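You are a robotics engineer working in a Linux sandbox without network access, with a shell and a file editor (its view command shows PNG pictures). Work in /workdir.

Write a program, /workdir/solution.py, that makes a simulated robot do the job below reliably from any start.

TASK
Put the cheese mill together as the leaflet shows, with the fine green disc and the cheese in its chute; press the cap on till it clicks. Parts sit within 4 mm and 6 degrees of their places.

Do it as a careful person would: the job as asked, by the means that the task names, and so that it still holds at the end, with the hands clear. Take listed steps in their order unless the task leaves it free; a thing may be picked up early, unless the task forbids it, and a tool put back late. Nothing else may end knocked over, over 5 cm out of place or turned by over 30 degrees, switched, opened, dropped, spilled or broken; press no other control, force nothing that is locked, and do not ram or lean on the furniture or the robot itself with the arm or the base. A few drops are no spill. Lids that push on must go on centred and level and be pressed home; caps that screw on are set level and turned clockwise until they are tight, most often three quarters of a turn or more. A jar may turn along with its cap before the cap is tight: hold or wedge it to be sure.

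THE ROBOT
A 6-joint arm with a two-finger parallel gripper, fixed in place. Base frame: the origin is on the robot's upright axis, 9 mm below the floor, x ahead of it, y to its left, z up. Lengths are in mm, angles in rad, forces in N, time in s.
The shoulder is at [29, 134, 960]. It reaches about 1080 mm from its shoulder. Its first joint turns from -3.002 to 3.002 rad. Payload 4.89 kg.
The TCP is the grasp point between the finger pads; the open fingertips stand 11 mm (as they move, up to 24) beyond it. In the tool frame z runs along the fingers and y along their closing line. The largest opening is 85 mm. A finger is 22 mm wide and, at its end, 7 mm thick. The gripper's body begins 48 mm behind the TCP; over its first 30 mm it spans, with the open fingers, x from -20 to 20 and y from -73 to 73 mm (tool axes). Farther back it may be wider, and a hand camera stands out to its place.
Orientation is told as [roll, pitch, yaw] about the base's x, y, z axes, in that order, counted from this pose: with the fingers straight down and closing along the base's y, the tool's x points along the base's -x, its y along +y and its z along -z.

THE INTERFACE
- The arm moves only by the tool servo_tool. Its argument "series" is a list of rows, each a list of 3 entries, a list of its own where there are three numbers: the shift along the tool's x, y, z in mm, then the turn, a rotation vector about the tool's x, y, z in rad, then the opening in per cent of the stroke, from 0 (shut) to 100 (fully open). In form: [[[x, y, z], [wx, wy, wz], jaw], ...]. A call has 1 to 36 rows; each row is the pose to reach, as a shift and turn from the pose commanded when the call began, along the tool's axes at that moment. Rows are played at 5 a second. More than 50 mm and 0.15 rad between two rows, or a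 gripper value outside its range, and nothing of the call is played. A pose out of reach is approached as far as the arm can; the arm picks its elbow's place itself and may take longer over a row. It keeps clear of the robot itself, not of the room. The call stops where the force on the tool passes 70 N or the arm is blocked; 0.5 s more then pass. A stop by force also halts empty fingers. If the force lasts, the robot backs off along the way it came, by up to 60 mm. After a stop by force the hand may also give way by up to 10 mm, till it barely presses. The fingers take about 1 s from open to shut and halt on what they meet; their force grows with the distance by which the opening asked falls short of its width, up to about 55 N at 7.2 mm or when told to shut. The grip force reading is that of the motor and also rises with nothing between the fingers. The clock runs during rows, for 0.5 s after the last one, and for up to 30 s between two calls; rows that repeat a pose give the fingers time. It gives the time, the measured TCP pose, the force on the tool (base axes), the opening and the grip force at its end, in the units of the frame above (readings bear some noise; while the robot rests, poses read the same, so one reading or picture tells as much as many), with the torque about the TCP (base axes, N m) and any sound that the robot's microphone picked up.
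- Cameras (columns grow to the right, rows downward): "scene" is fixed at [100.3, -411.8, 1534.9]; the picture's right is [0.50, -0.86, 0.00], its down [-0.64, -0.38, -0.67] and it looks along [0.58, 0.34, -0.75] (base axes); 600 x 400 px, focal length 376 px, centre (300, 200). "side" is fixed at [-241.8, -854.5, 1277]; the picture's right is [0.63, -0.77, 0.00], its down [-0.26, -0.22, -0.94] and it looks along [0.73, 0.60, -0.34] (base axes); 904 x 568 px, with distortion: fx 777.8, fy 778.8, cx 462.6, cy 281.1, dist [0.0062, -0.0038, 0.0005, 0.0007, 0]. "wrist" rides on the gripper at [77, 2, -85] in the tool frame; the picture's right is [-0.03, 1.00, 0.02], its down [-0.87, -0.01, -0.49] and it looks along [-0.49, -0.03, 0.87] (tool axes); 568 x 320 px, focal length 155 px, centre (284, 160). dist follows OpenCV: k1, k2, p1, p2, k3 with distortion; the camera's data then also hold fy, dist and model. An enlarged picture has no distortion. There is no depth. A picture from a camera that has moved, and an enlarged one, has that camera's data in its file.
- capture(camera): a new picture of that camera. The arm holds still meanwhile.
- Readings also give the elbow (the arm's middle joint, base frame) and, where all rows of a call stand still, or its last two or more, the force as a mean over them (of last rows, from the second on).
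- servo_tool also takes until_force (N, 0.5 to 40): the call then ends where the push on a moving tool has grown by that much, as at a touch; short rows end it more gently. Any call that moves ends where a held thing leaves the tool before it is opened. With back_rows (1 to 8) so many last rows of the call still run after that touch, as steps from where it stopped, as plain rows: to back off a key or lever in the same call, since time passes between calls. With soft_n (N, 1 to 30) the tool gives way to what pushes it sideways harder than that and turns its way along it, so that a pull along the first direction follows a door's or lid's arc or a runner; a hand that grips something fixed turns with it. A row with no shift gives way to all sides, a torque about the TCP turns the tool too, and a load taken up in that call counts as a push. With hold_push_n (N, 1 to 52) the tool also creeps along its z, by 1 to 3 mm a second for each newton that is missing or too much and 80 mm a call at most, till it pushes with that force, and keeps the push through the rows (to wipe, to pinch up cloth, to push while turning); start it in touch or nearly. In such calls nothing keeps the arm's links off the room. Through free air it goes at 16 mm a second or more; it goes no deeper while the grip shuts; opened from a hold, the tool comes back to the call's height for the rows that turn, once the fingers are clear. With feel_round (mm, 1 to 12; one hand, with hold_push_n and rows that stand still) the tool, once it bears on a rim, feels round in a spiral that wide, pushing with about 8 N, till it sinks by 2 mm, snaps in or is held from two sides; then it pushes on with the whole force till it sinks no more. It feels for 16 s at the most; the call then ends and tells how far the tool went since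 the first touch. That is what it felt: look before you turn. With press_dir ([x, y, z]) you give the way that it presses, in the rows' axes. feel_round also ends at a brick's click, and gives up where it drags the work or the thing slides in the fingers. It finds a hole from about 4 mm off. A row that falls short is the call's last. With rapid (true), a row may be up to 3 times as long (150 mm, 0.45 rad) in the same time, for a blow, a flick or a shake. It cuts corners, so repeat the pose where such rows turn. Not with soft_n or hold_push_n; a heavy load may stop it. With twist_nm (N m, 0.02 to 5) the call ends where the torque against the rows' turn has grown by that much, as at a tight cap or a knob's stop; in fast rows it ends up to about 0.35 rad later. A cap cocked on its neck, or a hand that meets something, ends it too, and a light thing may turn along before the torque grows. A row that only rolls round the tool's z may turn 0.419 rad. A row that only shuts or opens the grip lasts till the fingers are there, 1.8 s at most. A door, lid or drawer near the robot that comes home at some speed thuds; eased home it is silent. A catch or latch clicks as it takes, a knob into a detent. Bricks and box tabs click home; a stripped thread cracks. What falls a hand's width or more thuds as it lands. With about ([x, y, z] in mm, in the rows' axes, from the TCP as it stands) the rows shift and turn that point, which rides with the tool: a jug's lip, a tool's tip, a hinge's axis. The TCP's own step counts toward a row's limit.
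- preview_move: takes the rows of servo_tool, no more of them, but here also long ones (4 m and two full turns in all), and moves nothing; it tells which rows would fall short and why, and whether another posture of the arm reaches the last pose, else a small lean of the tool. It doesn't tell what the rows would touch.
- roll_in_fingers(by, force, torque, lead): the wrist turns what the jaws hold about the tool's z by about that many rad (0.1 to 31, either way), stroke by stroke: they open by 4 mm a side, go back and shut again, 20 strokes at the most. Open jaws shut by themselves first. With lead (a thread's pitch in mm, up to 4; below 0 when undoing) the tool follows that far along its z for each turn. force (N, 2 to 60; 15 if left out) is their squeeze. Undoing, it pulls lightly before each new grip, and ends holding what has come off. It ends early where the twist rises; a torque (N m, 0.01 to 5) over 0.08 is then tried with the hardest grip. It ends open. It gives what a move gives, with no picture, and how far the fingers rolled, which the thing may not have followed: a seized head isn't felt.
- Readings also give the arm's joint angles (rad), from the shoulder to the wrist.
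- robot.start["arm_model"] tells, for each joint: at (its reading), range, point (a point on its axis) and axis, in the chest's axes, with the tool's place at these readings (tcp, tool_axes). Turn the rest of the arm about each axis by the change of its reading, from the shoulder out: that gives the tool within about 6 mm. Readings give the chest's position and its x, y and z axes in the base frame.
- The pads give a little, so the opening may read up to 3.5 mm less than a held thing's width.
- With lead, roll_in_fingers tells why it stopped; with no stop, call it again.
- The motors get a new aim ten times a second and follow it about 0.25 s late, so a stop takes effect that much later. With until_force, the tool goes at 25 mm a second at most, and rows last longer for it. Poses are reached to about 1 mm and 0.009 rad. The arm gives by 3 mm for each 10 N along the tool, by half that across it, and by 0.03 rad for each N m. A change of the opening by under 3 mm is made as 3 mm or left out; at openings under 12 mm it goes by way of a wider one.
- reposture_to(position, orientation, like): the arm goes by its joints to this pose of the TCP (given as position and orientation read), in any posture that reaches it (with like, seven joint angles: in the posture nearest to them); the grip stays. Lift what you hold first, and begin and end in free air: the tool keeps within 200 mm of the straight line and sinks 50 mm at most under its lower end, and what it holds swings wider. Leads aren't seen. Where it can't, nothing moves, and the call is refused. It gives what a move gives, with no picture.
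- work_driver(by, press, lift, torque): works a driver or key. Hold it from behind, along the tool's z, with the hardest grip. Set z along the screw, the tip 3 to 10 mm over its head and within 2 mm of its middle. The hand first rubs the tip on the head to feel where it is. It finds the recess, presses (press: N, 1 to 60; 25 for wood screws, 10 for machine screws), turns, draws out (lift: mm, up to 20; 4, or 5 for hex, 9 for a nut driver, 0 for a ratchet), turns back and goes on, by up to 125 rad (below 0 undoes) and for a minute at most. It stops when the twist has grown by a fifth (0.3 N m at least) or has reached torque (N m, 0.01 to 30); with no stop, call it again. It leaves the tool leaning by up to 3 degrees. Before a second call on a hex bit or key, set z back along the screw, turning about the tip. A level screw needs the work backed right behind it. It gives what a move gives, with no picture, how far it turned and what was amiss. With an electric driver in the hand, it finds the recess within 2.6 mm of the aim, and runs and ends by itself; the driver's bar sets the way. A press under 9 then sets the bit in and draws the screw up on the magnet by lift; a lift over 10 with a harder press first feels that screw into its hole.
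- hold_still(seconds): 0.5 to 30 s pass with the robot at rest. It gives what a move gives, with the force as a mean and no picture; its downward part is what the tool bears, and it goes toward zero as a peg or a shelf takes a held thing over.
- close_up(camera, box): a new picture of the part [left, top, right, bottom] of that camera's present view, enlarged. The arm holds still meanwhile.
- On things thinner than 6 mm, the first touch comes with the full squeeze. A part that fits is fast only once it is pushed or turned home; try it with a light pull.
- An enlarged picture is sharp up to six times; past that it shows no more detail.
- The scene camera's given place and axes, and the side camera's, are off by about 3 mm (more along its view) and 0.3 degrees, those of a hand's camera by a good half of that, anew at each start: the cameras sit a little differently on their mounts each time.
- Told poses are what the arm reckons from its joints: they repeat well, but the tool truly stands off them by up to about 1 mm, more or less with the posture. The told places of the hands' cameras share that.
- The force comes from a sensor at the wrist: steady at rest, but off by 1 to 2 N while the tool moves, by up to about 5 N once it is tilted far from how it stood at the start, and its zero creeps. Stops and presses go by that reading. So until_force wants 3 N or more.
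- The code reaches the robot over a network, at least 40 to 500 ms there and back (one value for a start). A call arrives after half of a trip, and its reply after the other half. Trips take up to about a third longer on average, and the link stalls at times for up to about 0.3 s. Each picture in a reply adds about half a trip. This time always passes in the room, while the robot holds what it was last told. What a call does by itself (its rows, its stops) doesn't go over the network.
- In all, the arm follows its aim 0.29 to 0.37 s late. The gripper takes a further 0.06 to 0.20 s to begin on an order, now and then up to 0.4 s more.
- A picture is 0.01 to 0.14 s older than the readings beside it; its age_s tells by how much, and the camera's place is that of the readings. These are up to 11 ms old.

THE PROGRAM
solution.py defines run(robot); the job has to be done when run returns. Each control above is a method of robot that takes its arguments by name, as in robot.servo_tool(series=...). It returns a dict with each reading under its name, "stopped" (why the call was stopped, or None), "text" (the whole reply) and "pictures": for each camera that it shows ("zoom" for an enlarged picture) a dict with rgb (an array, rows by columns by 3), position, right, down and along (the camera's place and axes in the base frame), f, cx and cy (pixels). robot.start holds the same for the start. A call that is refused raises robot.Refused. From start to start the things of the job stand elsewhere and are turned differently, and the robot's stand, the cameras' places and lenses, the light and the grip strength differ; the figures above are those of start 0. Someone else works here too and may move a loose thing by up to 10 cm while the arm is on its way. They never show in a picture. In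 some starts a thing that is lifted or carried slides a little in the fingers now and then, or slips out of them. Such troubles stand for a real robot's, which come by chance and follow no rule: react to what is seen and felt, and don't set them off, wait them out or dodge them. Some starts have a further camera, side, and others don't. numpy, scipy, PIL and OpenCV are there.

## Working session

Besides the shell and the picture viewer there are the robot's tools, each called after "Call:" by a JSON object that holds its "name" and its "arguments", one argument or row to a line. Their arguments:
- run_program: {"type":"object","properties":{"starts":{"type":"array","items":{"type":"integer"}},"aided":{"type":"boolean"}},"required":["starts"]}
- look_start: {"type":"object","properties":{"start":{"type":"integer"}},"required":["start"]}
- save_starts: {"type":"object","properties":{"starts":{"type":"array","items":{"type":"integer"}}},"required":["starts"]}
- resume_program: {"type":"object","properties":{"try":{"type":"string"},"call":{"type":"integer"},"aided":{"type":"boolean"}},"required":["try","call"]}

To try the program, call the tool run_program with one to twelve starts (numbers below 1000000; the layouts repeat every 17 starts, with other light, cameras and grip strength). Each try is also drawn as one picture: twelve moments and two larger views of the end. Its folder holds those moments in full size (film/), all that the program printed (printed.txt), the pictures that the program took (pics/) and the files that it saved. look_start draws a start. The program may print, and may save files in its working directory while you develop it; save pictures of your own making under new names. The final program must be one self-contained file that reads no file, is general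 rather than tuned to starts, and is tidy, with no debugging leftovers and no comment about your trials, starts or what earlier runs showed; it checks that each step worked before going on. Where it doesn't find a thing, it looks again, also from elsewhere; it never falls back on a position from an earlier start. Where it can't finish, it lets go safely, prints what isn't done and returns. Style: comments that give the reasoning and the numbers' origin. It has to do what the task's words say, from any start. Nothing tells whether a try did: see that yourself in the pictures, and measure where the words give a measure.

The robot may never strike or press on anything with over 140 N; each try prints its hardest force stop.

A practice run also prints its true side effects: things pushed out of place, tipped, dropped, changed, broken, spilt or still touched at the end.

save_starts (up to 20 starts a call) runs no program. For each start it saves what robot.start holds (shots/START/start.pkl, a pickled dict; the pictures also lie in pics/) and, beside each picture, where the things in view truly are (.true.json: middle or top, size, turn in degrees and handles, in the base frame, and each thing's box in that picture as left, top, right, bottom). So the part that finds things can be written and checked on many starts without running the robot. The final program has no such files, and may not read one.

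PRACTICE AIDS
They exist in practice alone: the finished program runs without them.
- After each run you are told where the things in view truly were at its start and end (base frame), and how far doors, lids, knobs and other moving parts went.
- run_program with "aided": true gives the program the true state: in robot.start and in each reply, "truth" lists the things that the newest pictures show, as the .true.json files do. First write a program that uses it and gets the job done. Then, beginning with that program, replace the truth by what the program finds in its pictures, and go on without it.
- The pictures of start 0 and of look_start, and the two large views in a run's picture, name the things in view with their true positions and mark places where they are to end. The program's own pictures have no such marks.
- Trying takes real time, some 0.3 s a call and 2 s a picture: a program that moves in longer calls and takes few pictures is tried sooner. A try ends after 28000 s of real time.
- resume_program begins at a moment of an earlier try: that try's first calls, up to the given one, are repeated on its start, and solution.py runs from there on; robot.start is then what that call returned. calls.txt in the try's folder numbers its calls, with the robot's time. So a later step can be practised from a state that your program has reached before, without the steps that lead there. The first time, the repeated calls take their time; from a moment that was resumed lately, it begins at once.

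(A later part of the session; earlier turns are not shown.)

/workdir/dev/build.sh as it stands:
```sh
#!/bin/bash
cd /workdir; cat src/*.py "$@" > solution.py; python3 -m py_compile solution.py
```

```bash
cd /workdir; cat src/45_kit.py src/50_eyes.py src/55_room.py; cat dev/hooks.py dev/drop.py
```

```text
# ----------------------------------------------------------------------------------------------
# The kit: how each part can be held and where it goes
# ----------------------------------------------------------------------------------------------

ANY = 24    # so many turns stand for all, on a round part


class Grip:
    """The tool's pose in a part's frame, where that is width thick and touches the pads over span mm."""

    def __init__(self, tips, width, span, play):
        self.tool, self.width = tips @ shift(z=-tip_length(width)), width
        self.opening = min(max(width, 8) + play, STROKE)
        self.cost = 12 / span + 12 - play

    def clears(self, shape):
        """Whether the open hand meets the part nowhere but between its fingers."""
        points = apply(inv(self.tool), shape.points)
        beside = (abs(points[:, 1]) > self.width / 2 + 3) | (points[:, 2] < -46)
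        return hand_hull(self.opening).distance(points[beside]).min(initial=9) > 1


def pinches(face, width, half, aims=(0,), depths=(12, 8, 4, 0, -2.5)):
    """Grips on a face, which is a frame's x-z plane within half sizes, from all sides in that plane.

    The fingertips reach by a depth beyond an aim on the frame's z axis.
    """
    touched = grid(ticks(-half[0], half[0], 2), [0], ticks(-half[1], half[1], 1)).reshape(-1, 3)
    grips = []
    for aim, side, lean, depth in grid(aims, (0, np.pi), np.arange(32) * np.pi / 16, depths).reshape(-1, 4):
        tips = shift(z=aim) @ spin(side) @ DOWN @ pitch(lean) @ shift(z=depth)
        local = apply(inv(tips), touched)
        on_pad = local[(abs(local[:, 0]) < 11) & (abs(local[:, 2] + 18) < 18)]
        if len(on_pad) and on_pad[:, 2].min() < -5:
            grips += [Grip(face @ tips, width, max(np.ptp(on_pad[:, 2]), 1), play) for play in (12, 5)]
    return grips


def makeshift(grips):
    """Grips for a part that has fallen awkwardly."""
    for grip in grips:
        grip.cost += 8
    return grips


class Part:
    """One part of the kit.

    ways counts the turns about its axis that leave it the same. seat is its place
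    in the base's frame, guide the part that centres it, and entry how far it goes in. It is let go
    drop mm over its seat. lying is its turn when it has fallen on its side.
    """

    def __init__(self, name, shape, ways, mark, seat=(0, 0, 0), guide="base", entry=0, grips=(), drop=0, lying=None):
        self.name, self.shape, self.mark, self.grips = name, shape, mark, grips
        self.seat, self.guide, self.entry, self.drop = shift(*seat), guide, entry, drop
        self.turns = [spin(2 * np.pi * k / ways) for k in range(ways)]
        self.rests = [np.eye(4)] + ([] if lying is None else [roll(lying), roll(-lying)])
        if shape in (HOUSING, LID):
            # To be turned over, these are propped up by a lug and left to topple the rest of the way.
            self.rests += [pitch(-slope) @ spin(-angle) for slope in (0.7, 1.1) for angle in LEG_ANGLES]
        self.at, self.fitted = None, False

    def yaws(self, step):
        """The unlike yaws, so close together that the part's rim moves by a step from one to the next."""
        return [0.0] if len(self.turns) == ANY else ticks(0, 2 * np.pi / len(self.turns), step / self.shape.radius)[1:]

    def handiest(self, at):
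        """Of the poses that look the same as one: the cheese's with its top up, else one with level grips."""
        if self.shape is CHEESE:
            faces = [roll(k * np.pi / 2) for k in range(4)] + [pitch(np.pi / 2), pitch(-np.pi / 2)]
            at = min((at @ shift(*CHEESE.middle) @ face @ shift(*-CHEESE.middle) for face in faces), key=tilt_of)
        if len(self.turns) == ANY and tilt_of(at) > 0.1:
            at = at @ spin(bearing(at[2]))
        return at

    @property
    def points(self):
        return apply(self.at, self.shape.points)

    @property
    def middle(self):
        return apply(self.at, self.shape.middle)


def kit():
    """The parts in the leaflet's order. The seats follow from stacking the shapes."""
    leg = pinches(shift(z=43), 14, (0, 43), (30, 12))
    leg += makeshift(pinches(shift(z=43), 14, (0, 43), (-10, -30, -46), (4,))
                     + pinches(shift(z=100), 8, (0, 14), (0, 14), (4, 0)))
    shaft = pinches(shift(z=63), 10, (0, 43), (13, -5))
    shaft += makeshift(pinches(shift(z=63), 10, (0, 43), (44, 30, -25), (4, 2)))
    ears = makeshift([grip for angle in LEG_ANGLES for grip in
                      pinches(spin(angle) @ shift(70, 0, 2), 21, (6, 2), (0, 6, -6), (8, 4, 1))])
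    rim = pinches(shift(0, 44.2, 37.5) @ roll(-0.152), 4, (4, 10), depths=(6, 0))
    rim += makeshift(pinches(shift(0, 44.2, 37.5) @ roll(-0.152), 4, (4, 10), (8,), (6, 3))
                     + pinches(shift(z=5), 80, (0, 4), (0, -6), (4, 2)))
    wall = [grip for angle in np.radians([29, 151, 270]) for grip in
            pinches(spin(angle - np.pi / 2) @ shift(0, 53.85, 11), 5, (4, 11), depths=(6, 0))]
    chute = [grip for yaw in (0, np.pi / 2) for grip in pinches(upright((*CHUTE, 20), yaw), 32, (16, 16), depths=(6, 0))]
    tube = [grip for yaw in (0, np.pi / 2) for grip in pinches(upright((0, 0, 30), yaw), 20, (0, 30), (18, -2))]
    tube += makeshift([grip for yaw in (0, np.pi / 2) for grip in
                       pinches(upright((0, 0, 30), yaw), 20, (0, 30), (8, -20), (8, 4))
                       + pinches(upright((55, 0, 73), yaw), 18, (0, 10), (2,), (6, 3))])
    return [
        Part("base", BASE, 1, Mark("white", 41, 47, (0, 0, 24))),
        *[Part("leg", LEG, ANY, None, at + 20 * UP, "base", 18, leg, lying=np.pi / 2) for at in LEG_PLACES],
        Part("cup", CUP, ANY, Mark("white", 10, 42, (0, 0, 36)), (0, 0, 21), "base", 4, rim, lying=1.42),
        Part("housing", HOUSING, 1, Mark("teal", 48, 57, (0, 0, 14)), (0, 0, 105.5), "base", 33, wall + ears),
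        Part("spindle", SPINDLE, ANY, None, (0, 0, 101.5), "housing", 16, shaft, lying=1.64),
        # The spindle would meet the palm over the disc's last 8 mm, so the disc slides down those.
        Part("green disc", DISC, ANY, Mark("green", 0, 10, (0, 0, 12)), (0, 0, 121.5), "spindle", 88,
             pinches(shift(z=10), 20, (0, 8), depths=(3, -1)), drop=9),
        Part("lid", LID, 1, Mark("white", 15, 52, (0, 0, 4)), (0, 0, 127.5), "green disc", 82, chute + ears),
        # The fingers don't fit into the chute, so the cheese is let go when it is a third in.
        Part("cheese", CHEESE, 4, Mark("yellow", 0, 10, (0, 0, 16)), (*CHUTE, 123), "lid", 41,
             pinches(shift(z=11), 22, (10, 10), depths=(0, -2)), drop=32),
        # The pusher is let go just over the cheese, which a push would dent.
        Part("pusher", PUSHER, 4, Mark("dark", 0, 13, (0, 0, 22)), (*CHUTE, 144), "lid", 20,
             pinches(shift(z=30), 30, (13, 5), depths=(6, 3, 0))
             + pinches(shift(z=12), 23, (10, 11), depths=(3, 0)), drop=4, lying=1.44),
        Part("crank", CRANK, 1, Mark("red", 0, 9, (55, 0, 78)), (0, 0, 139.5), "spindle", 70, tube, lying=np.pi / 2),
        Part("cap", CAP, ANY, Mark("red", 0, 9, (0, 0, 12)), (0, 0, 199), "spindle", 11,
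             pinches(shift(z=7), 22, (0, 7), depths=(4, 1)), lying=np.pi / 2),
    ]


class Eyes:
    """The hand's camera, with what is learnt about how it truly sits on its bracket."""

    def __init__(self, robot, arm):
        self.robot, self.arm = robot, arm
        self.whole = Picture(robot.start["pictures"]["wrist"])
        self.bracket = inv(arm.tool) @ self.whole.told
        self.correction = np.eye(4)

    def zoom(self, box):
        picture = Picture(self.robot.close_up(camera="wrist", box=[int(v) for v in box])["pictures"]["zoom"])
        picture.camera = picture.told @ self.correction
        picture.tool = picture.told @ inv(self.bracket)
        picture.screens = [(hand_shape(round(self.arm.opening)), picture.tool), *self.arm.screens()]
        return picture

    def snap(self, points, margin):
        """An enlarged picture that holds the points with a margin in mm."""
        self.whole.camera = self.arm.tool @ self.bracket @ self.correction
        pixels, depth = self.whole.project(np.atleast_2d(points))
        size, pad = self.whole.size, margin * self.whole.f / np.maximum(depth, 30)[:, None]
        low, high = np.clip((pixels - pad).min(0), 0, size), np.clip((pixels + pad).max(0), 0, size)
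        half = size / 2 * np.clip(((high - low) / size).max(), 1 / 6, 1)
        middle = np.clip((low + high) / 2, half, size - half)
        return self.zoom([*(middle - half), *(middle + half)])

    def view(self, point, yaw, distance, lean, slant=0.14):
        """The tool's pose that shows a point from a distance, slant off the fingers' direction."""
        tool = spin(yaw) @ pitch(-lean) @ DOWN
        seen = self.bracket[:3, 3] + distance * np.array([-np.sin(slant), 0, np.cos(slant)])
        return shift(*(point - apply(tool, seen))) @ tool


# ----------------------------------------------------------------------------------------------
# What is known of the table, and where that leaves room for the hand
# ----------------------------------------------------------------------------------------------

OVERHANG = 28       # how far the hand may reach beyond the table: a wall can stand 40 mm from its edge
MAX_LEAN = 1.1      # beyond this, the hand's body comes lower than its fingertips


class Room:
    def __init__(self, arm):
        self.arm, self.parts = arm, kit()
        self.base, self.rack = self.parts[0], Part("rack", RACK, 1, None)
        self.spare = Part("coarse disc", DISC, ANY, Mark("red", 0, 10, (0, 0, 12)))
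        self.table = 740.0      # a usual table's height, only to frame the first look at the base
        self.plan = self.outside = self.unknown_tops = self.beyond = None
        self.bare = False

    def named(self, name):
        return next(part for part in self.parts if part.name == name)

    def things(self, *but):
        return [thing for thing in [self.rack, self.spare, *self.parts]
                if thing.at is not None and thing not in but]

    def screens(self, *but):
        return [(thing.shape, thing.at) for thing in self.things(*but)]

    def points(self, *but):
        return np.vstack([np.zeros((0, 3)), *(thing.points for thing in self.things(*but))])

    def heights(self, margin, *but):
        """A plan of the highest known top within a margin of each cell."""
        points, tops = self.points(*but), np.full(self.bare.shape, self.table)
        np.maximum.at(tops, self.plan.cells(points), points[:, 2])
        return cv2.dilate(tops, round_kernel(margin / CELL))

    def chart(self, overview):
        """Note how far each place lies outside the open table, and how far beyond the walls' bounds."""
        self.plan, self.bare = overview.plan, self.bare | overview.bare(self.base.at)
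        # Gaps as small as the loose parts, under 150 mm, count as open table.
        far = distance_to(self.bare | (self.heights(10) > self.table)) > 75
        self.outside = distance_to(distance_to(far) > 75)
        # Outside it, something may rise as steeply and as high as the leaflet.
        self.unknown_tops = self.table + np.minimum(1.5 * self.outside, 270)
        # Walls are straight, so none cuts the hull round the table and the robot's own place.
        stand = [(400 * heading(angle)[:2] - self.plan.corner) / CELL for angle in range(7)]
        hull = cv2.convexHull(np.int32(np.vstack([np.argwhere(self.outside == 0), stand]))[:, ::-1].copy())
        self.beyond = distance_to(cv2.fillConvexPoly(np.zeros(far.shape), hull, 1) > 0)

    def seat(self, part):
        """Where a part belongs, centred on its guide as that truly sits."""
        guide, seat = self.named(part.guide), self.base.at @ part.seat
        height = min(part.seat[2, 3] + part.entry - guide.seat[2, 3], guide.shape.points[:, 2].max())
        mouth = apply(guide.at, (*(part.seat - guide.seat)[:2, 3], height))
        return upright((*mouth[:2], seat[2, 3]), yaw_of(guide.at if guide.name == "lid" else seat))

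    def seated(self, part, at):
        """Whether a pose is within the task's 4 mm and 6 degrees of the part's seat."""
        if not self.named(part.guide).fitted:
            return False
        miss, middle = inv(self.seat(part)) @ part.handiest(at), part.shape.middle
        turned = length(turn_of(miss)) if len(part.turns) == 1 else tilt_of(miss)
        return length(apply(miss, middle) - middle) < 4 and turned < np.radians(6)

    def rests(self, part, at):
        """Whether a part at a pose touches something without being in it."""
        points = apply(at, part.shape.points)
        gap = min(points[:, 2].min() - self.table,
                  part.shape.distance(apply(inv(at), self.points(part))).min(),
                  *(shape.distance(apply(inv(other), points)).min() for shape, other in self.screens(part)))
        return abs(gap) < 3 or self.seated(part, at)

    def overhang(self, tool, opening):
        """How far the hand or the wrist reaches to where a wall may be."""
        joints = np.array(self.arm.wrist(tool))[:, None] + [55 * heading(angle) for angle in range(7)]
        points = np.vstack([apply(tool, hand_hull(opening).points), *joints])
        return self.beyond[self.plan.cells(points)].max()

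    def cost(self, tool, opening, points):
        """How awkward a pose of the tool is among points; infinite where it won't go."""
        arm, hull, lean = self.arm, hand_hull(opening), tilt_of(tool @ DOWN)
        around = (tool, shift(z=80) @ tool, tool @ shift(z=-60))
        if lean > MAX_LEAN or not all(arm.reaches(at, self.table + 20) for at in around):
            return np.inf
        own, local = apply(tool, hull.points), apply(inv(tool), points)
        local = local[length(local[:, :2]) < 112]
        gaps = np.array([solid.distance(apply(into, local)).min(initial=12)
                         for solid, into in zip(hull.solids, hull.into)])
        if gaps[0] < 0.3 or gaps[1:].min() < 3 or own[:, 2].min() < self.table + 0.8:
            return np.inf
        twist = wrap(facing(tool) - arm.azimuth(tool[:3, 3]))
        cost = np.sum((12 - gaps) ** 2) / 40 + 10 * lean ** 2 + 0.3 * twist ** 2
        if not self.plan:
            return cost
        overhang = max(self.overhang(at, opening) for at in around[::2])
        risk = (self.unknown_tops[self.plan.cells(own)] - own[:, 2]).max(initial=0)
        return cost + (overhang / 12) ** 2 + (risk / 12) ** 2 if overhang <= OVERHANG else np.inf

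    def obstacles(self, part, at):
        """The points that the hand must clear round a part; a spindle that runs through it is none."""
        spindle = self.named("spindle")
        return self.points(part, spindle if spindle.fitted and apart(at, spindle.at) < 4 else None)

    def choose(self, part, start, targets):
        """The easiest way to take a part from a pose to one of the targets: (grip, pose, target) or None."""
        ends = [(np.array([at @ turn for at in poses for turn in part.turns]), self.obstacles(part, poses[0]))
                for poses in ([start], targets)]

        def leaning(poses, grip):
            leans = np.arccos(np.clip(-poses[:, 2] @ grip.tool[:, 2], -1, 1))
            return np.where(leans > MAX_LEAN, np.inf, 10 * leans ** 2)

        # The cost of leaning is quick to tell and bounds the whole from below.
        bounds = [grip.cost + sum(leaning(poses, grip).min() for poses, _ in ends) for grip in part.grips]
        least, choice = 60, None
        for index in np.argsort(bounds):
            grip = part.grips[index]
            if bounds[index] >= least:
                break
            if not grip.clears(part.shape):
                continue
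            total, chosen = grip.cost, []
            for poses, points in ends:
                costs = [self.cost(at @ grip.tool, grip.opening, points) if total + bound < least else np.inf
                         for at, bound in zip(poses, leaning(poses, grip))]
                total += min(costs)
                chosen.append(poses[np.argmin(costs)])
            if total < least:
                least, choice = total, (grip, *chosen)
        return choice

    def set_downs(self, part, rest, near):
        """Poses in which a part rests on the bare table: on a roomy spot at an easy reach, near a point."""
        room = distance_to(~self.bare | (self.heights(5, part) > self.table))
        tall = self.heights(130, part) > self.table + 60
        places = self.plan.places(self.table)
        out = length(places[..., :2] - self.arm.pivot[:2])
        merit = (np.minimum(room, part.shape.radius + 50) - 25 * tall - 0.06 * length(places - near)
                 - np.maximum(abs(out - 600) - 150, 0))
        spot = places[np.unravel_index(merit.argmax(), merit.shape)]
        foot = shift(*-apply(rest, part.shape.middle)[:2], -apply(rest, part.shape.points)[:, 2].min())
        return [upright(spot, yaw) @ foot @ rest for yaw in np.arange(8) * np.pi / 4]

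    def route(self, goal, opening, held=None, hold=None):
        """Poses from the tool's to a goal that keep off the walls and pass 15 mm over all that is known.

        Any loose part may have been moved into the way, so none of the route is lower than they are.
        A held part goes no higher than it has to, to keep its fall short if it slips.
        """
        own, tool = hand_hull(opening).points, self.arm.tool
        if held:
            own = np.vstack([own, apply(hold, held.shape.points)])
        loose = [part.shape.points[:, 2].max() for part in self.parts if not part.fitted and part is not held]
        lowest = self.table + max([18] + [top for top in loose if top < 50])
        tops = np.maximum(self.heights(22, held), np.maximum(self.unknown_tops, lowest))
        start = shift(z=goal[2, 3] - tool[2, 3]) @ tool
        for detour in (0, 0.3, 0.6, 1):
            # Near a wall, the hand first draws in towards the mill and turns there.
            ends = [shift(*detour * (self.base.at - at)[:2, 3]) @ at for at in (start, goal) if detour]
            corners = [start, *ends, goal]
            path = [start] + [at for a, b in zip(corners, corners[1:])
                              for at in self.arm.between(a, b, 18 if held else 35)]
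            overhangs = [self.overhang(at, opening) for at in path]
            if max(overhangs) <= max(OVERHANG, overhangs[0], overhangs[-1]):
                break
        lifts = [15 + (tops[self.plan.cells(points)] - points[:, 2]).max()
                 for points in (apply(at, own) for at in path)]
        if held:
            lifts = ndimage.grey_closing(ndimage.maximum_filter(lifts, 3), 5)
        else:
            lifts = np.maximum(max(lifts), np.linspace(tool[2, 3] - goal[2, 3], 0, len(path)))
        return [shift(z=lift) @ at for lift, at in zip(lifts, path)] + [goal]


import pickle, time, traceback, sys
from PIL import Image
np.set_printoptions(suppress=True, linewidth=250, precision=1)
NAMES={'base':'cheese mill base','leg':'mill leg','cup':'catch cup','housing':'mill housing','spindle':'mill spindle','green disc':'fine shredding disc','lid':'mill lid','cheese':'cheese cube','pusher':'cheese pusher','crank':'mill crank','cap':'spindle cap','rack':'parts block','coarse disc':'coarse shredding disc'}
LOG=open('log.txt','w'); G={'n':0,'t':0,'calls':0}
def log(*a):
    LOG.write('%4d #%d '%(G['t'],G['calls'])+' '.join(' '.join(str(x) for x in a).split())+'\n'); LOG.flush()
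_print=print
def print(*a): log('PRINT',*a); _print(*a)
def six(m): return '%s %s'%(m[:3,3],np.degrees(turn_of(m)).round(1))
def desc(part,at): return 'mid %s tilt %.0f yaw %.0f'%(apply(at,part.shape.middle),np.degrees(tilt_of(at)),np.degrees(yaw_of(at)))
def show(tag,p,items,screens=()):
    im=np.clip(p.rgb,0,255).astype(np.uint8).copy()
    for sh,at in items:
        for u in np.rint(p.outline(sh,at,screens)[1]).astype(int): im[u[1]:u[1]+2,u[0]:u[0]+2]=(0,255,0)
    G['n']+=1; Image.fromarray(im).save('v%03d_%s.jpg'%(G['n'],tag.replace(' ','')),quality=90); return 'v%03d'%G['n']
def hook(cls,name):
    old=getattr(cls,name)
    def deco(f): setattr(cls,name,lambda self,*a,**k: f(lambda: old(self,*a,**k),self,*a,**k))
    return deco
@hook(Arm,'play')
def _(go,self,rows,**k):
    go(); r=self.reply; G['t']=r['time']
    heard=[l for l in r['text'].split('\n') if l.startswith('heard')]
    if r['stopped'] or heard or 'hold_push_n' in k:
        j=G.get('job'); rel=six(inv(j.room.seat(j.held))@self.tool@j.hold) if j and j.held else self.tool[:3,3]
        log('  stop',[f.name for f in traceback.extract_stack() if f.name not in('_','<lambda>','move','carry','play')][-1],k.get('hold_push_n',''),rel,self.force,self.opening,(r['stopped'] or '')[11:55],*heard)
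@hook(Scout,'fit')
def _(go,self,part,guess,pictures,slack):
    f=go(); who=[x.name for x in traceback.extract_stack() if x.name not in('_','<lambda>')][-1]
    if who in('<genexpr>','hunt'): G['fits'].append(f); return f
    v=show(part.name+'_'+who,pictures[0],[(part.shape,f.at)],self.room.screens(part)) if pictures else 'nopic'
    log('  fit',who,part.name,'%.2f'%f.score,f.count,desc(part,f.at) if who in('standing','find_among','find_rack') else six(inv(guess)@f.at),v); return f
@hook(Job,'measure_hold')
def _(go,self):
    h=self.hold; r=go(); log('  hold',r,six(shift(z=-14)@self.hold@inv(h)@shift(z=14)),self.arm.opening,self.arm.reply['finger_force'],G['scores'][-3:],show(self.held.name+'_hold',G['pic'],[(self.held.shape,G['pic'].tool@self.hold)])); return r
@hook(Job,'measure_mill')
def _(go,self):
    h=self.room.base.at; r=go(); log('  mill',r,six(inv(h)@self.room.base.at),G['scores'][-1]); return r
@hook(Fit,'__init__')
def _(go,self,*a,**k): go(); G.setdefault('scores',[]).append(round(float(self.score),2))
@hook(Eyes,'zoom')
def _(go,self,box): G['pic']=go(); return G['pic']
@hook(Job,'plan')
def _(go,self,part):
    t=time.process_time(); r=go(); g,a,b,s=r
    log('PLAN',part.name,'seat' if s else 'TABLE',desc(part,a),'grip',g.tool[:3,3],'w',g.width,'lean %.0f %.0f'%tuple(np.degrees(tilt_of(x@g.tool@DOWN)) for x in(a,b)),'cost %.1f %.1f'%(g.cost,self.room.cost(a@g.tool,g.opening,self.room.points(part))),'cpu %.0f'%(time.process_time()-t)); return r
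@hook(Job,'__init__')
def _(go,self,robot): go(); G['job']=self
@hook(Scout,'survey')
def _(go,self):
    try: go()
    finally:
        r=self.room; log('SURVEY',[p.name for p in r.parts if p.at is None],r.table,six(self.eyes.correction))
        if r.plan:
            pickle.dump(dict(ov=G['first'],ats=[p.at for p in r.parts],rack=r.rack.at,spare=r.spare.at,table=r.table),open('survey.pkl','wb'))
            pl=list(self.latest.plans(r.table)); im=sum(c*s[...,None] for c,s in pl)/np.maximum(sum(s*1 for c,s in pl),1)[...,None]
            im[r.bare^ndimage.binary_erosion(r.bare)]=(0,255,0); im[(r.outside>0)&(r.outside<4)]=(255,0,255); im[(r.beyond>0)&(r.beyond<4)]=(0,255,255); Image.fromarray(np.uint8(np.clip(im,0,255))[::-1,::-1]).save('chart.png')
def pack(p): return dict(rgb=np.uint8(p.rgb),f=p.f,centre=p.centre,camera=p.camera,tool=p.tool,rods=[(s.solids[0].z[1],s.solids[0].radius[0],at) for s,at in p.screens[1:]])
@hook(Room,'chart')
def _(go,self,ov):
    if 'first' not in G: G['first']=([pack(p) for p in ov.pictures],ov.plan.corner+PLAN_REACH)
    go()
def truth(self,part):
    out=[]
    for cam in('wrist','scene'):
        for t in self.robot.capture(camera=cam).get('truth',[]):
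            if t['name']==NAMES[part.name] and not any(q.at is not None and q is not part and q.name==part.name and length(q.middle-t['centre'])<6 for q in self.room.parts): out.append(t)
    return out[:1]
@hook(Changes,'__init__')
def _(go,self,earlier,later,*a):
    go(); G['ch']=self; G['ov']=([pack(p) for p in earlier.pictures],[pack(p) for p in later.pictures],later.plan.corner+PLAN_REACH)
@hook(Changes,'clusters')
def _(go,self,*a):
    r=go(); log('  changes',*['%d@%s'%(len(c),c.mean(0).round()) for c in r][:8]); return r
@hook(Search,'anyhow')
def _(go,self,places,*a):
    G.setdefault('hunts',[]).append((places,[pack(p) for p in self.pictures])); G['search']=self; t=time.process_time(); r=go(); G['cpu']=time.process_time()-t; return r
@hook(Scout,'hunt')
def _(go,self,part,places,*a):
    G['fits']=[]; r=go(); f,ps=r
    log('  hunt',places.mean(0).round(),len(places),'->','%.2f'%f.score,f.count,desc(part,f.at),'rests',self.room.rests(part,f.at),*(['rate %.2f'%G['search'].rate(f.at[None],.7)[0],'chg %.2f'%G['ch'].at(apply(f.at,part.shape.points))[0].mean(),len(ps),show(part.name+'_hunt',ps[len(ps)//2],[(part.shape,f.at)],self.room.screens(part))] if ps else []))
    return r
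@hook(Scout,'find_again')
def _(go,self,part,*a):
    G['hunts']=[]; G['ov']=None; log('FIND',part.name)
    try: return go()
    finally:
        T=truth(self,part) if 'truth' in self.robot.start else []
        log('FOUND',part.name,desc(part,part.at) if part.at is not None else None,'TRUTH',[(t['centre'],t['tilt'],t['yaw']) for t in T])
        G['n']+=1; pickle.dump(dict(index=(self.room.parts+[self.room.rack,self.room.spare]).index(part),ats=[p.at for p in self.room.parts],fitted=[p.fitted for p in self.room.parts],rack=self.room.rack.at,spare=self.room.spare.at,table=self.room.table,truth=T,hunts=G['hunts'],ov=G['ov'],lost=a[0]),open('case%03d.pkl'%G['n'],'wb'))
class Counting:
    def __init__(self,robot): self.r=robot; self.start=robot.start; self.Refused=robot.Refused
    def __getattr__(self,n):
        def f(**k): G['calls']+=1; return getattr(self.r,n)(**k)
        return f
_run=run
def run(robot):
    try: _run(Counting(robot))
    finally: log('END cpu %.0f'%time.process_time())

import os
RND=np.random.default_rng(int.from_bytes(os.urandom(4),'big'))
DROP={'leg':.25,'cup':.5,'housing':.5,'spindle':.5,'green disc':.5,'lid':.6,'cheese':.8,'pusher':.8,'crank':.8,'cap':.9}
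@hook(Job,'travel')
def _(go,self,target):
    p=self.held
    if not hasattr(p,'tried'):
        p.tried=True
        if RND.random()<DROP[p.name]:
            route=self.room.route(target@inv(self.hold),self.grip.width,self.held,self.hold); k=RND.integers(1,len(route)+1)
            self.arm.move(*route[:k],steps=22)
            log('DROP',p.name,k,len(route),desc(p,self.arm.tool@self.hold))
            self.arm.set_jaw(self.grip.opening); self.arm.reply['stopped']='left the tool'; self.check_held()
    return go()
```

```bash
cd /workdir; dev/build.sh; ls runs | tail -20; cut -c1-220 runs/013_start4/log.txt | sed -n '/SURVEY/,$p' | head -60
```

```text
010_start1
010_start6
011_start0
011_start2
011_start3
011_start5
011_start7
011_start8
012_start11
012_start14
012_start2
012_start5
012_start8
012_start9
013_start10
013_start12
013_start13
013_start15
013_start16
013_start4
 161 #67 SURVEY [] 745.6120568493603 [-1.3 0.3 -3. ] [ 0.2 0.1 -0. ]
 184 #79 PLAN leg seat mid [804.8 327.6 809.3] tilt 0 yaw -6 grip [ 0. 0. 75.] w 14 lean 0 0 cost 0.4 0.0 cpu 0
 192 #81 fit pick leg 0.84 224 [-0.3 -0.2 0.2] [-0.1 0. -0. ] v025
 197 #83 fit pick leg 0.81 222 [ 0.3 0. -0.6] [ 0. -0.1 0. ] v026
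 206 #87 hold True [0.1 0.6 0.1] [ 0.2 -0.5 0. ] 14.0 65.6 [0.82, 0.84, 0.72] v027
 213 #88 DROP leg 22 23 mid [722.5 -35.8 867. ] tilt 0 yaw -19
 223 #92 PRINT Trying again: the leg is not in the fingers.
 245 #104 FIND leg
 245 #104 changes 263@[ 376. -392. 773.] 77@[ 395. -535. 774.] 51@[ 391. -297. 769.] 74@[ 494. -506. 774.] 1143@[744. -27. 801.] 2865@[839. 334. 790.] 37@[897. 281. 818.] 63@[913. 237. 798.]
 259 #108 hunt [839. 334. 790.] 2865 -> 0.80 433 mid [843.8 298.8 809.1] tilt 1 yaw -154 rests False rate 0.59 chg 0.46 2 v028
 283 #115 hunt [844. 299. 809.] 343 -> 0.81 650 mid [843.6 299.4 808.2] tilt 0 yaw -154 rests False rate 0.66 chg 0.46 3 v029
 312 #123 hunt [744. -27. 801.] 1143 -> 0.82 755 mid [746.6 -34.6 833.7] tilt 24 yaw 53 rests True rate 0.50 chg 0.96 3 v030
 339 #130 hunt [747. -35. 834.] 343 -> 0.81 747 mid [746.8 -34.5 833.6] tilt 24 yaw 53 rests True rate 0.52 chg 0.97 3 v031
 339 #132 FOUND leg mid [746.8 -34.5 833.6] tilt 24 yaw -176 TRUTH [([747.0, -34.0, 834.0], 25, -174.0)]
 339 #132 FIND leg
 339 #132 changes 263@[ 376. -392. 773.] 77@[ 395. -535. 774.] 51@[ 391. -297. 769.] 74@[ 494. -506. 774.] 1403@[740. -24. 833.] 2865@[839. 334. 790.] 37@[897. 281. 818.] 63@[913. 237. 798.]
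 368 #139 hunt [740. -24. 833.] 1403 -> 0.36 786 mid [726.8 -31.2 863.7] tilt 5 yaw -19 rests True rate 0.01 chg 0.72 3 v033
 383 #143 hunt [839. 334. 790.] 2865 -> 0.81 434 mid [843.5 298.9 808.8] tilt 1 yaw -34 rests False rate 0.62 chg 0.45 2 v034
 406 #150 hunt [844. 299. 809.] 343 -> 0.82 650 mid [843.7 299.2 808.4] tilt 0 yaw -156 rests False rate 0.64 chg 0.46 3 v035
 435 #158 hunt [723. -36. 867.] 343 -> 0.39 775 mid [723.6 -32.6 866.8] tilt 4 yaw -19 rests False rate 0.04 chg 0.66 3 v036
 465 #166 hunt [ 376. -392. 773.] 263 -> 0.63 768 mid [ 360.5 -401. 759.2] tilt 90 yaw 146 rests False rate 0.58 chg 0.26 3 v037
 492 #173 hunt [ 361. -401. 759.] 343 -> 0.47 741 mid [ 357.7 -417.7 760. ] tilt 93 yaw -129 rests False rate 0.53 chg 0.29 3 v038
 504 #175 hunt [1214. 175. 783.] 243 -> 0.49 204 mid [1192.3 174.1 764.1] tilt 80 yaw -152 rests True rate 0.42 chg 0.11 1 v039
 518 #181 hunt [913. 237. 798.] 63 -> 0.77 251 mid [943.7 248.6 766.6] tilt 90 yaw 91 rests False rate 0.05 chg 0.01 3 v040
 533 #187 hunt [944. 249. 767.] 343 -> 0.80 235 mid [944.2 248.7 765.2] tilt 90 yaw 91 rests False rate 0.07 chg 0.01 3 v041
 533 #189 FOUND leg None TRUTH [([843.0, 299.0, 809.0], 0, 176.0)]
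 533 #189 PRINT Not finished: the leg was not found again. Not fitted: leg, leg, leg, cup, housing, spindle, green disc, lid, cheese, pusher, crank, cap.
 533 #189 END cpu 107
```

Call:
{"name": "run_program", "arguments": {
  "starts": [26,20,17,29]
}}

```text
start 26: the program ran to its end; ended at 3972 s after 1494 calls; force stops 0; side effects: none; picture: runs/014_start26/film.png
truly, at the start (base frame, mm): cheese mill base middle [581.0, -531.0, 757.0], turned 142.0 degrees; mill leg middle [731.0, -193.0, 802.0], turned 12.0 degrees; mill leg middle [765.0, -227.0, 802.0], turned 34.0 degrees; mill leg middle [800.0, -260.0, 802.0], turned -171.0 degrees; catch cup middle [751.0, -413.0, 762.0], turned -21.0 degrees; mill housing middle [568.0, -324.0, 749.0], turned -62.0 degrees; mill spindle middle [834.0, -294.0, 798.0], turned -88.0 degrees; fine shredding disc middle [235.0, -525.0, 747.0], turned -66.0 degrees; mill lid middle [429.0, -412.0, 756.0], turned -144.0 degrees; cheese cube middle [366.0, -708.0, 749.0], turned 93.0 degrees; cheese pusher middle [265.0, -626.0, 756.0], turned -124.0 degrees; mill crank middle [895.0, -353.0, 803.0], turned -45.0 degrees; spindle cap middle [333.0, -624.0, 747.0], turned 84.0 degrees; coarse shredding disc middle [455.0, -667.0, 747.0], turned -152.0 degrees
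truly, at the end (base frame, mm): cheese mill base middle [580.0, -531.0, 757.0], turned 142.0 degrees; mill leg middle [537.0, -586.0, 818.0], turned -27.0 degrees; mill leg middle [650.0, -539.0, 818.0], turned 9.0 degrees; mill leg middle [556.0, -465.0, 818.0], turned 165.0 degrees; catch cup middle [580.0, -532.0, 782.0], turned -14.0 degrees; mill housing middle [573.0, -541.0, 854.0], turned 141.0 degrees; mill spindle middle [581.0, -531.0, 893.0], turned -112.0 degrees; fine shredding disc middle [581.0, -531.0, 868.0], turned -31.0 degrees; mill lid middle [572.0, -541.0, 883.0], turned 142.0 degrees; cheese cube middle [601.0, -505.0, 870.0], turned 52.0 degrees; cheese pusher middle [600.0, -504.0, 899.0], turned -38.0 degrees; mill crank middle [895.0, -353.0, 803.0], turned -45.0 degrees; spindle cap middle [333.0, -624.0, 747.0], turned 84.0 degrees; parts block middle [803.0, -263.0, 764.0], turned -44.0 degrees
Trying again: the pusher does not sit on its seat.
Trying again: the pusher would not go on.
Trying again: the crank could not be reached: the hand met something.
Trying again: the crank could not be reached: the hand met something.
Trying again: the crank could not be reached: the hand met something.
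Trying again: the crank could not be reached: the hand met something.
Trying again: the crank could not be reached: the hand met something.
Trying again: the crank could not be reached: the hand met something.
Trying again: the crank could not be reached: the hand met something.
Trying again: the crank could not be reached: the hand met something.
Not finished: the crank could not be fitted. Not fitted: crank, cap.

start 20: the program ran to its end; ended at 2225 s after 786 calls; force stops 0; side effects: none; picture: runs/014_start20/film.png
truly, at the start (base frame, mm): cheese mill base middle [662.0, -141.0, 768.0], turned -135.0 degrees; mill leg middle [770.0, 161.0, 812.0], turned -129.0 degrees; mill leg middle [811.0, 137.0, 812.0], turned 101.0 degrees; mill leg middle [852.0, 112.0, 812.0], turned 55.0 degrees; catch cup middle [531.0, -215.0, 773.0], turned -110.0 degrees; mill housing middle [652.0, 86.0, 760.0], turned -14.0 degrees; mill spindle middle [893.0, 88.0, 809.0], turned -68.0 degrees; fine shredding disc middle [446.0, -317.0, 758.0], turned 154.0 degrees; mill lid middle [875.0, -25.0, 767.0], turned -15.0 degrees; cheese cube middle [626.0, -260.0, 760.0], turned -149.0 degrees; cheese pusher middle [761.0, -454.0, 767.0], turned -28.0 degrees; mill crank middle [966.0, 44.0, 814.0], turned -31.0 degrees; spindle cap middle [861.0, -147.0, 757.0], turned 106.0 degrees; drive roller middle [309.0, -478.0, 783.0], turned 148.0 degrees; idler roller middle [369.0, -504.0, 783.0], turned 148.0 degrees; roller rest middle [375.0, -516.0, 769.0], turned -122.0 degrees
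truly, at the end (base frame, mm): cheese mill base middle [662.0, -141.0, 768.0], turned -135.0 degrees; mill leg middle [711.0, -191.0, 828.0], turned -157.0 degrees; mill leg middle [678.0, -73.0, 828.0], turned 86.0 degrees; mill leg middle [593.0, -157.0, 828.0], turned 25.0 degrees; catch cup middle [662.0, -142.0, 793.0], turned -95.0 degrees; mill housing middle [671.0, -151.0, 865.0], turned -135.0 degrees; mill spindle middle [663.0, -142.0, 904.0], turned -98.0 degrees; fine shredding disc middle [663.0, -143.0, 879.0], turned -179.0 degrees; mill lid middle [671.0, -151.0, 894.0], turned -135.0 degrees; cheese cube middle [639.0, -121.0, 883.0], turned 135.0 degrees; cheese pusher middle [639.0, -120.0, 912.0], turned -45.0 degrees; mill crank middle [643.0, -162.0, 931.0], turned -135.0 degrees; spindle cap middle [663.0, -142.0, 957.0], turned 91.0 degrees; coarse shredding disc middle [653.0, -344.0, 758.0], turned -172.0 degrees
Trying again: the pusher is not where it was.
The cheese mill is put together.

start 17: the program ran to its end; ended at 1972 s after 830 calls; force stops 0; side effects: none; picture: runs/014_start17/film.png
truly, at the start (base frame, mm): cheese mill base middle [682.0, -121.0, 768.0], turned -119.0 degrees; mill leg middle [783.0, 249.0, 812.0], turned 174.0 degrees; mill leg middle [817.0, 215.0, 812.0], turned -95.0 degrees; mill leg middle [850.0, 181.0, 812.0], turned 127.0 degrees; catch cup middle [499.0, -175.0, 773.0], turned -124.0 degrees; mill housing middle [830.0, -3.0, 760.0], turned 68.0 degrees; mill spindle middle [884.0, 146.0, 809.0], turned 166.0 degrees; fine shredding disc middle [430.0, -290.0, 758.0], turned -105.0 degrees; mill lid middle [722.0, 132.0, 767.0], turned 138.0 degrees; cheese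 cube middle [642.0, -426.0, 760.0], turned 2.0 degrees; cheese pusher middle [886.0, -197.0, 767.0], turned -167.0 degrees; mill crank middle [943.0, 86.0, 814.0], turned -46.0 degrees; spindle cap middle [659.0, -476.0, 757.0], turned 63.0 degrees
truly, at the end (base frame, mm): cheese mill base middle [682.0, -121.0, 768.0], turned -119.0 degrees; mill leg middle [743.0, -155.0, 828.0], turned 175.0 degrees; mill leg middle [679.0, -51.0, 828.0], turned -93.0 degrees; mill leg middle [621.0, -154.0, 828.0], turned 97.0 degrees; catch cup middle [683.0, -121.0, 793.0], turned -123.0 degrees; mill housing middle [693.0, -127.0, 865.0], turned -120.0 degrees; mill spindle middle [683.0, -122.0, 904.0], turned 139.0 degrees; fine shredding disc middle [683.0, -122.0, 879.0], turned -74.0 degrees; mill lid middle [693.0, -127.0, 894.0], turned -119.0 degrees; cheese cube middle [653.0, -105.0, 882.0], turned 61.0 degrees; cheese pusher middle [654.0, -107.0, 911.0], turned 150.0 degrees; mill crank middle [670.0, -146.0, 931.0], turned -119.0 degrees; spindle cap middle [683.0, -122.0, 957.0], turned 78.0 degrees; coarse shredding disc middle [659.0, -285.0, 758.0], turned -132.0 degrees
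Trying again: the lid would not go on.
The cheese mill is put together.

start 29: the program ran to its end; ended at 2116 s after 823 calls; force stops 0; side effects: none; picture: runs/014_start29/film.png
truly, at the start (base frame, mm): cheese mill base middle [489.0, -378.0, 764.0], turned -140.0 degrees; mill leg middle [706.0, -93.0, 809.0], turned 56.0 degrees; mill leg middle [733.0, -133.0, 809.0], turned -170.0 degrees; mill leg middle [759.0, -174.0, 809.0], turned 21.0 degrees; catch cup middle [325.0, -392.0, 770.0], turned -158.0 degrees; mill housing middle [639.0, -236.0, 756.0], turned -162.0 degrees; mill spindle middle [786.0, -214.0, 805.0], turned 95.0 degrees; fine shredding disc middle [227.0, -479.0, 754.0], turned -155.0 degrees; mill lid middle [752.0, -358.0, 763.0], turned -133.0 degrees; cheese cube middle [395.0, -472.0, 756.0], turned -23.0 degrees; cheese pusher middle [607.0, -467.0, 763.0], turned -47.0 degrees; mill crank middle [832.0, -285.0, 810.0], turned -57.0 degrees; spindle cap middle [271.0, -564.0, 754.0], turned -53.0 degrees; coarse shredding disc middle [471.0, -557.0, 754.0], turned -129.0 degrees; idler roller middle [38.0, -609.0, 779.0], turned 119.0 degrees; scraper strip middle [80.0, -697.0, 769.0], turned -151.0 degrees
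truly, at the end (base frame, mm): cheese mill base middle [489.0, -378.0, 764.0], turned -140.0 degrees; mill leg middle [535.0, -430.0, 825.0], turned 30.0 degrees; mill leg middle [510.0, -310.0, 825.0], turned 165.0 degrees; mill leg middle [420.0, -388.0, 825.0], turned -17.0 degrees; catch cup middle [490.0, -377.0, 790.0], turned -131.0 degrees; mill housing middle [497.0, -387.0, 861.0], turned -140.0 degrees; mill spindle middle [488.0, -378.0, 900.0], turned 72.0 degrees; fine shredding disc middle [489.0, -379.0, 875.0], turned -117.0 degrees; mill lid middle [497.0, -387.0, 890.0], turned -140.0 degrees; cheese cube middle [467.0, -355.0, 879.0], turned -140.0 degrees; cheese pusher middle [469.0, -353.0, 908.0], turned 40.0 degrees; mill crank middle [468.0, -396.0, 928.0], turned -140.0 degrees; spindle cap middle [488.0, -378.0, 953.0], turned -27.0 degrees; coarse shredding disc middle [471.0, -557.0, 754.0], turned -129.0 degrees
The cheese mill is put together.
```

View /workdir/runs/014_start26/film.png

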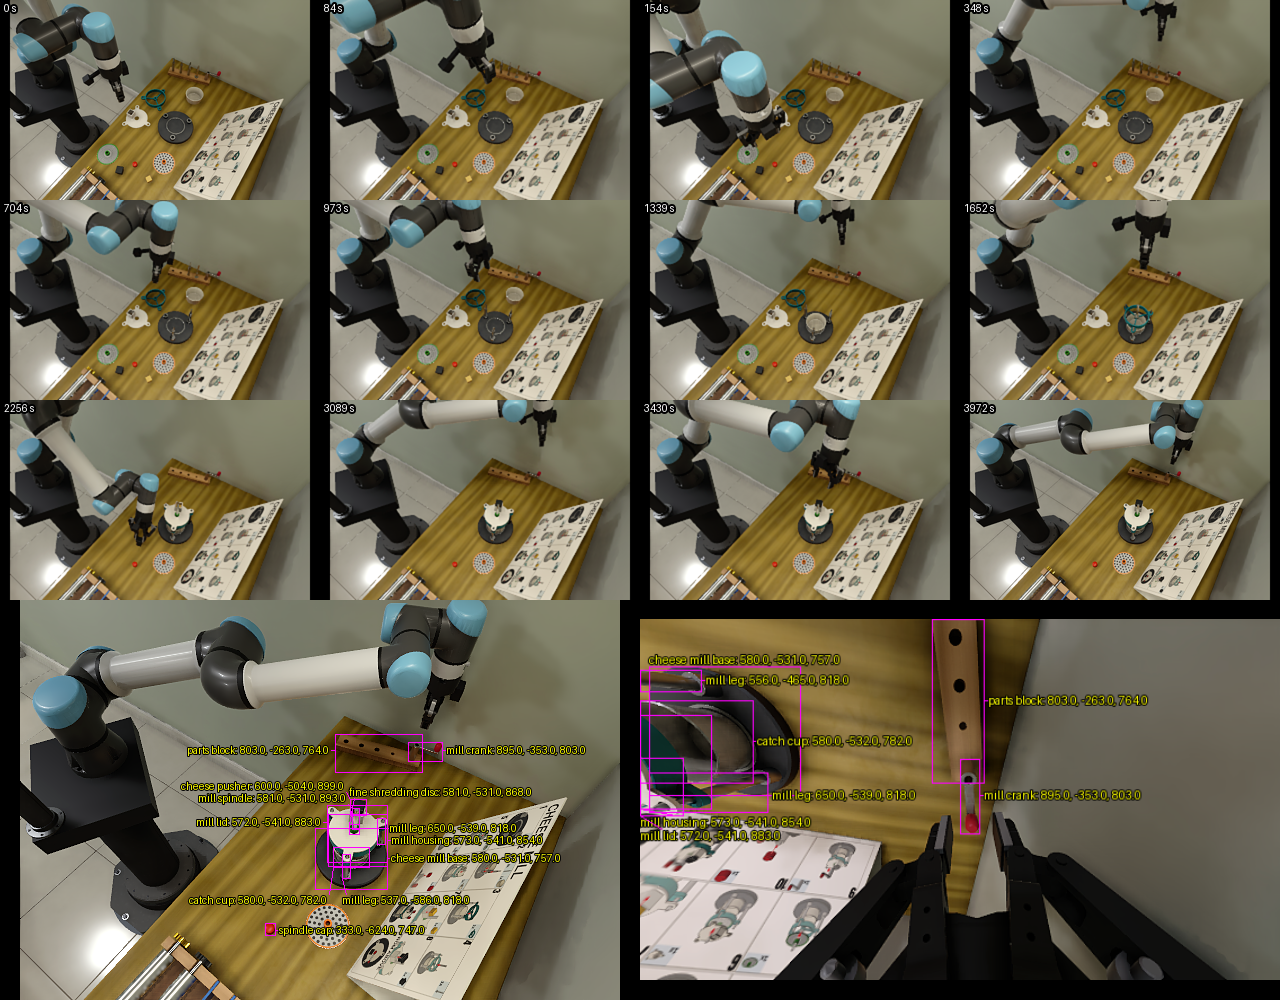

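```bash
cd /workdir; ls runs/014_start26 runs/014_start26/film; ls runs/014_start26/pics | wc -l; head -c 1500 runs/014_start26/calls.txt; echo; tail -c 1500 runs/014_start26/calls.txt
```

```text
runs/014_start26:
calls.txt
film
film.png
pics
printed.txt
solution.py

runs/014_start26/film:
00_0s.png
01_84s.png
02_154s.png
03_348s.png
04_704s.png
05_973s.png
06_1339s.png
07_1652s.png
08_2256s.png
09_3089s.png
10_3430s.png
11_3972s.png
1018
1 5.8 s servo_tool
2 7.3 s servo_tool
3 7.5 s close_up
4 10.7 s servo_tool
5 12.2 s servo_tool
6 12.4 s close_up
7 15.6 s servo_tool
8 17.1 s servo_tool
9 17.3 s close_up
10 20.5 s servo_tool
11 22.0 s servo_tool
12 22.2 s close_up
13 28.0 s servo_tool
14 28.2 s close_up
15 33.0 s servo_tool
16 33.2 s close_up
17 35.6 s servo_tool
18 35.8 s close_up
19 40.2 s servo_tool
20 40.4 s close_up
21 42.9 s servo_tool
22 43.1 s close_up
23 44.9 s servo_tool
24 45.1 s close_up
25 49.3 s servo_tool
26 49.5 s close_up
27 52.0 s servo_tool
28 52.2 s close_up
29 55.2 s servo_tool
30 55.4 s close_up
31 64.7 s servo_tool
32 67.4 s servo_tool
33 68.8 s servo_tool
34 69.0 s close_up
35 72.3 s servo_tool
36 73.8 s servo_tool
37 74.0 s close_up
38 77.2 s servo_tool
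39 78.7 s servo_tool
40 78.9 s close_up
41 82.1 s servo_tool
42 83.6 s servo_tool
43 83.8 s close_up
44 91.0 s servo_tool
45 91.1 s close_up
46 94.1 s servo_tool
47 94.3 s close_up
48 96.9 s servo_tool
49 97.1 s close_up
50 108.1 s servo_tool
51 108.3 s close_up
52 116.6 s servo_tool
53 116.8 s close_up
54 123.6 s servo_tool
55 123.8 s close_up
56 131.2 s servo_tool
57 131.4 s close_up
58 137.3 s servo_tool
59 137.5 s close_up
60 143.2 s servo_tool
61 143.4 s close_up
62 148.7 s servo_tool
63 148.9 s close_up
64 153.9 s servo_tool
65 154.1 s close_up
66 158.4 s servo_tool
67 159.9 s servo_tool
68 160.1 s close_up
69 163.5 s servo_tool
70 165.0 s servo_tool
71 165.2 s close_up
72 168.6 s servo_tool
73 170.1 s servo_tool
74 170.3 s clos
l
1433 3797.9 s close_up
1434 3803.4 s servo_tool
1435 3803.6 s close_up
1436 3809.2 s servo_tool
1437 3809.4 s close_up
1438 3819.5 s servo_tool
1439 3819.7 s close_up
1440 3822.8 s servo_tool
1441 3823.0 s close_up
1442 3829.3 s servo_tool
1443 3829.5 s close_up
1444 3832.1 s servo_tool
1445 3832.3 s close_up
1446 3839.2 s servo_tool
1447 3839.4 s close_up
1448 3840.9 s servo_tool
1449 3842.6 s servo_tool
1450 3847.5 s servo_tool
1451 3849.0 s servo_tool
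1452 3849.2 s close_up
1453 3852.6 s servo_tool
1454 3854.1 s servo_tool
1455 3854.3 s close_up
1456 3857.7 s servo_tool
1457 3859.2 s servo_tool
1458 3859.4 s close_up
1459 3862.9 s servo_tool
1460 3864.3 s servo_tool
1461 3864.5 s close_up
1462 3870.3 s servo_tool
1463 3873.8 s servo_tool
1464 3874.0 s close_up
1465 3879.6 s servo_tool
1466 3879.8 s close_up
1467 3885.3 s servo_tool
1468 3885.5 s close_up
1469 3895.0 s servo_tool
1470 3900.1 s servo_tool
1471 3900.3 s close_up
1472 3905.9 s servo_tool
1473 3906.1 s close_up
1474 3911.6 s servo_tool
1475 3911.8 s close_up
1476 3921.7 s servo_tool
1477 3926.6 s servo_tool
1478 3926.8 s close_up
1479 3932.3 s servo_tool
1480 3932.6 s close_up
1481 3938.1 s servo_tool
1482 3938.3 s close_up
1483 3948.5 s servo_tool
1484 3948.8 s close_up
1485 3951.8 s servo_tool
1486 3952.0 s close_up
1487 3958.4 s servo_tool
1488 3958.6 s close_up
1489 3961.3 s servo_tool
1490 3961.5 s close_up
1491 3968.3 s servo_tool
1492 3968.5 s close_up
1493 3970.0 s servo_tool
1494 3972.0 s servo_tool
```

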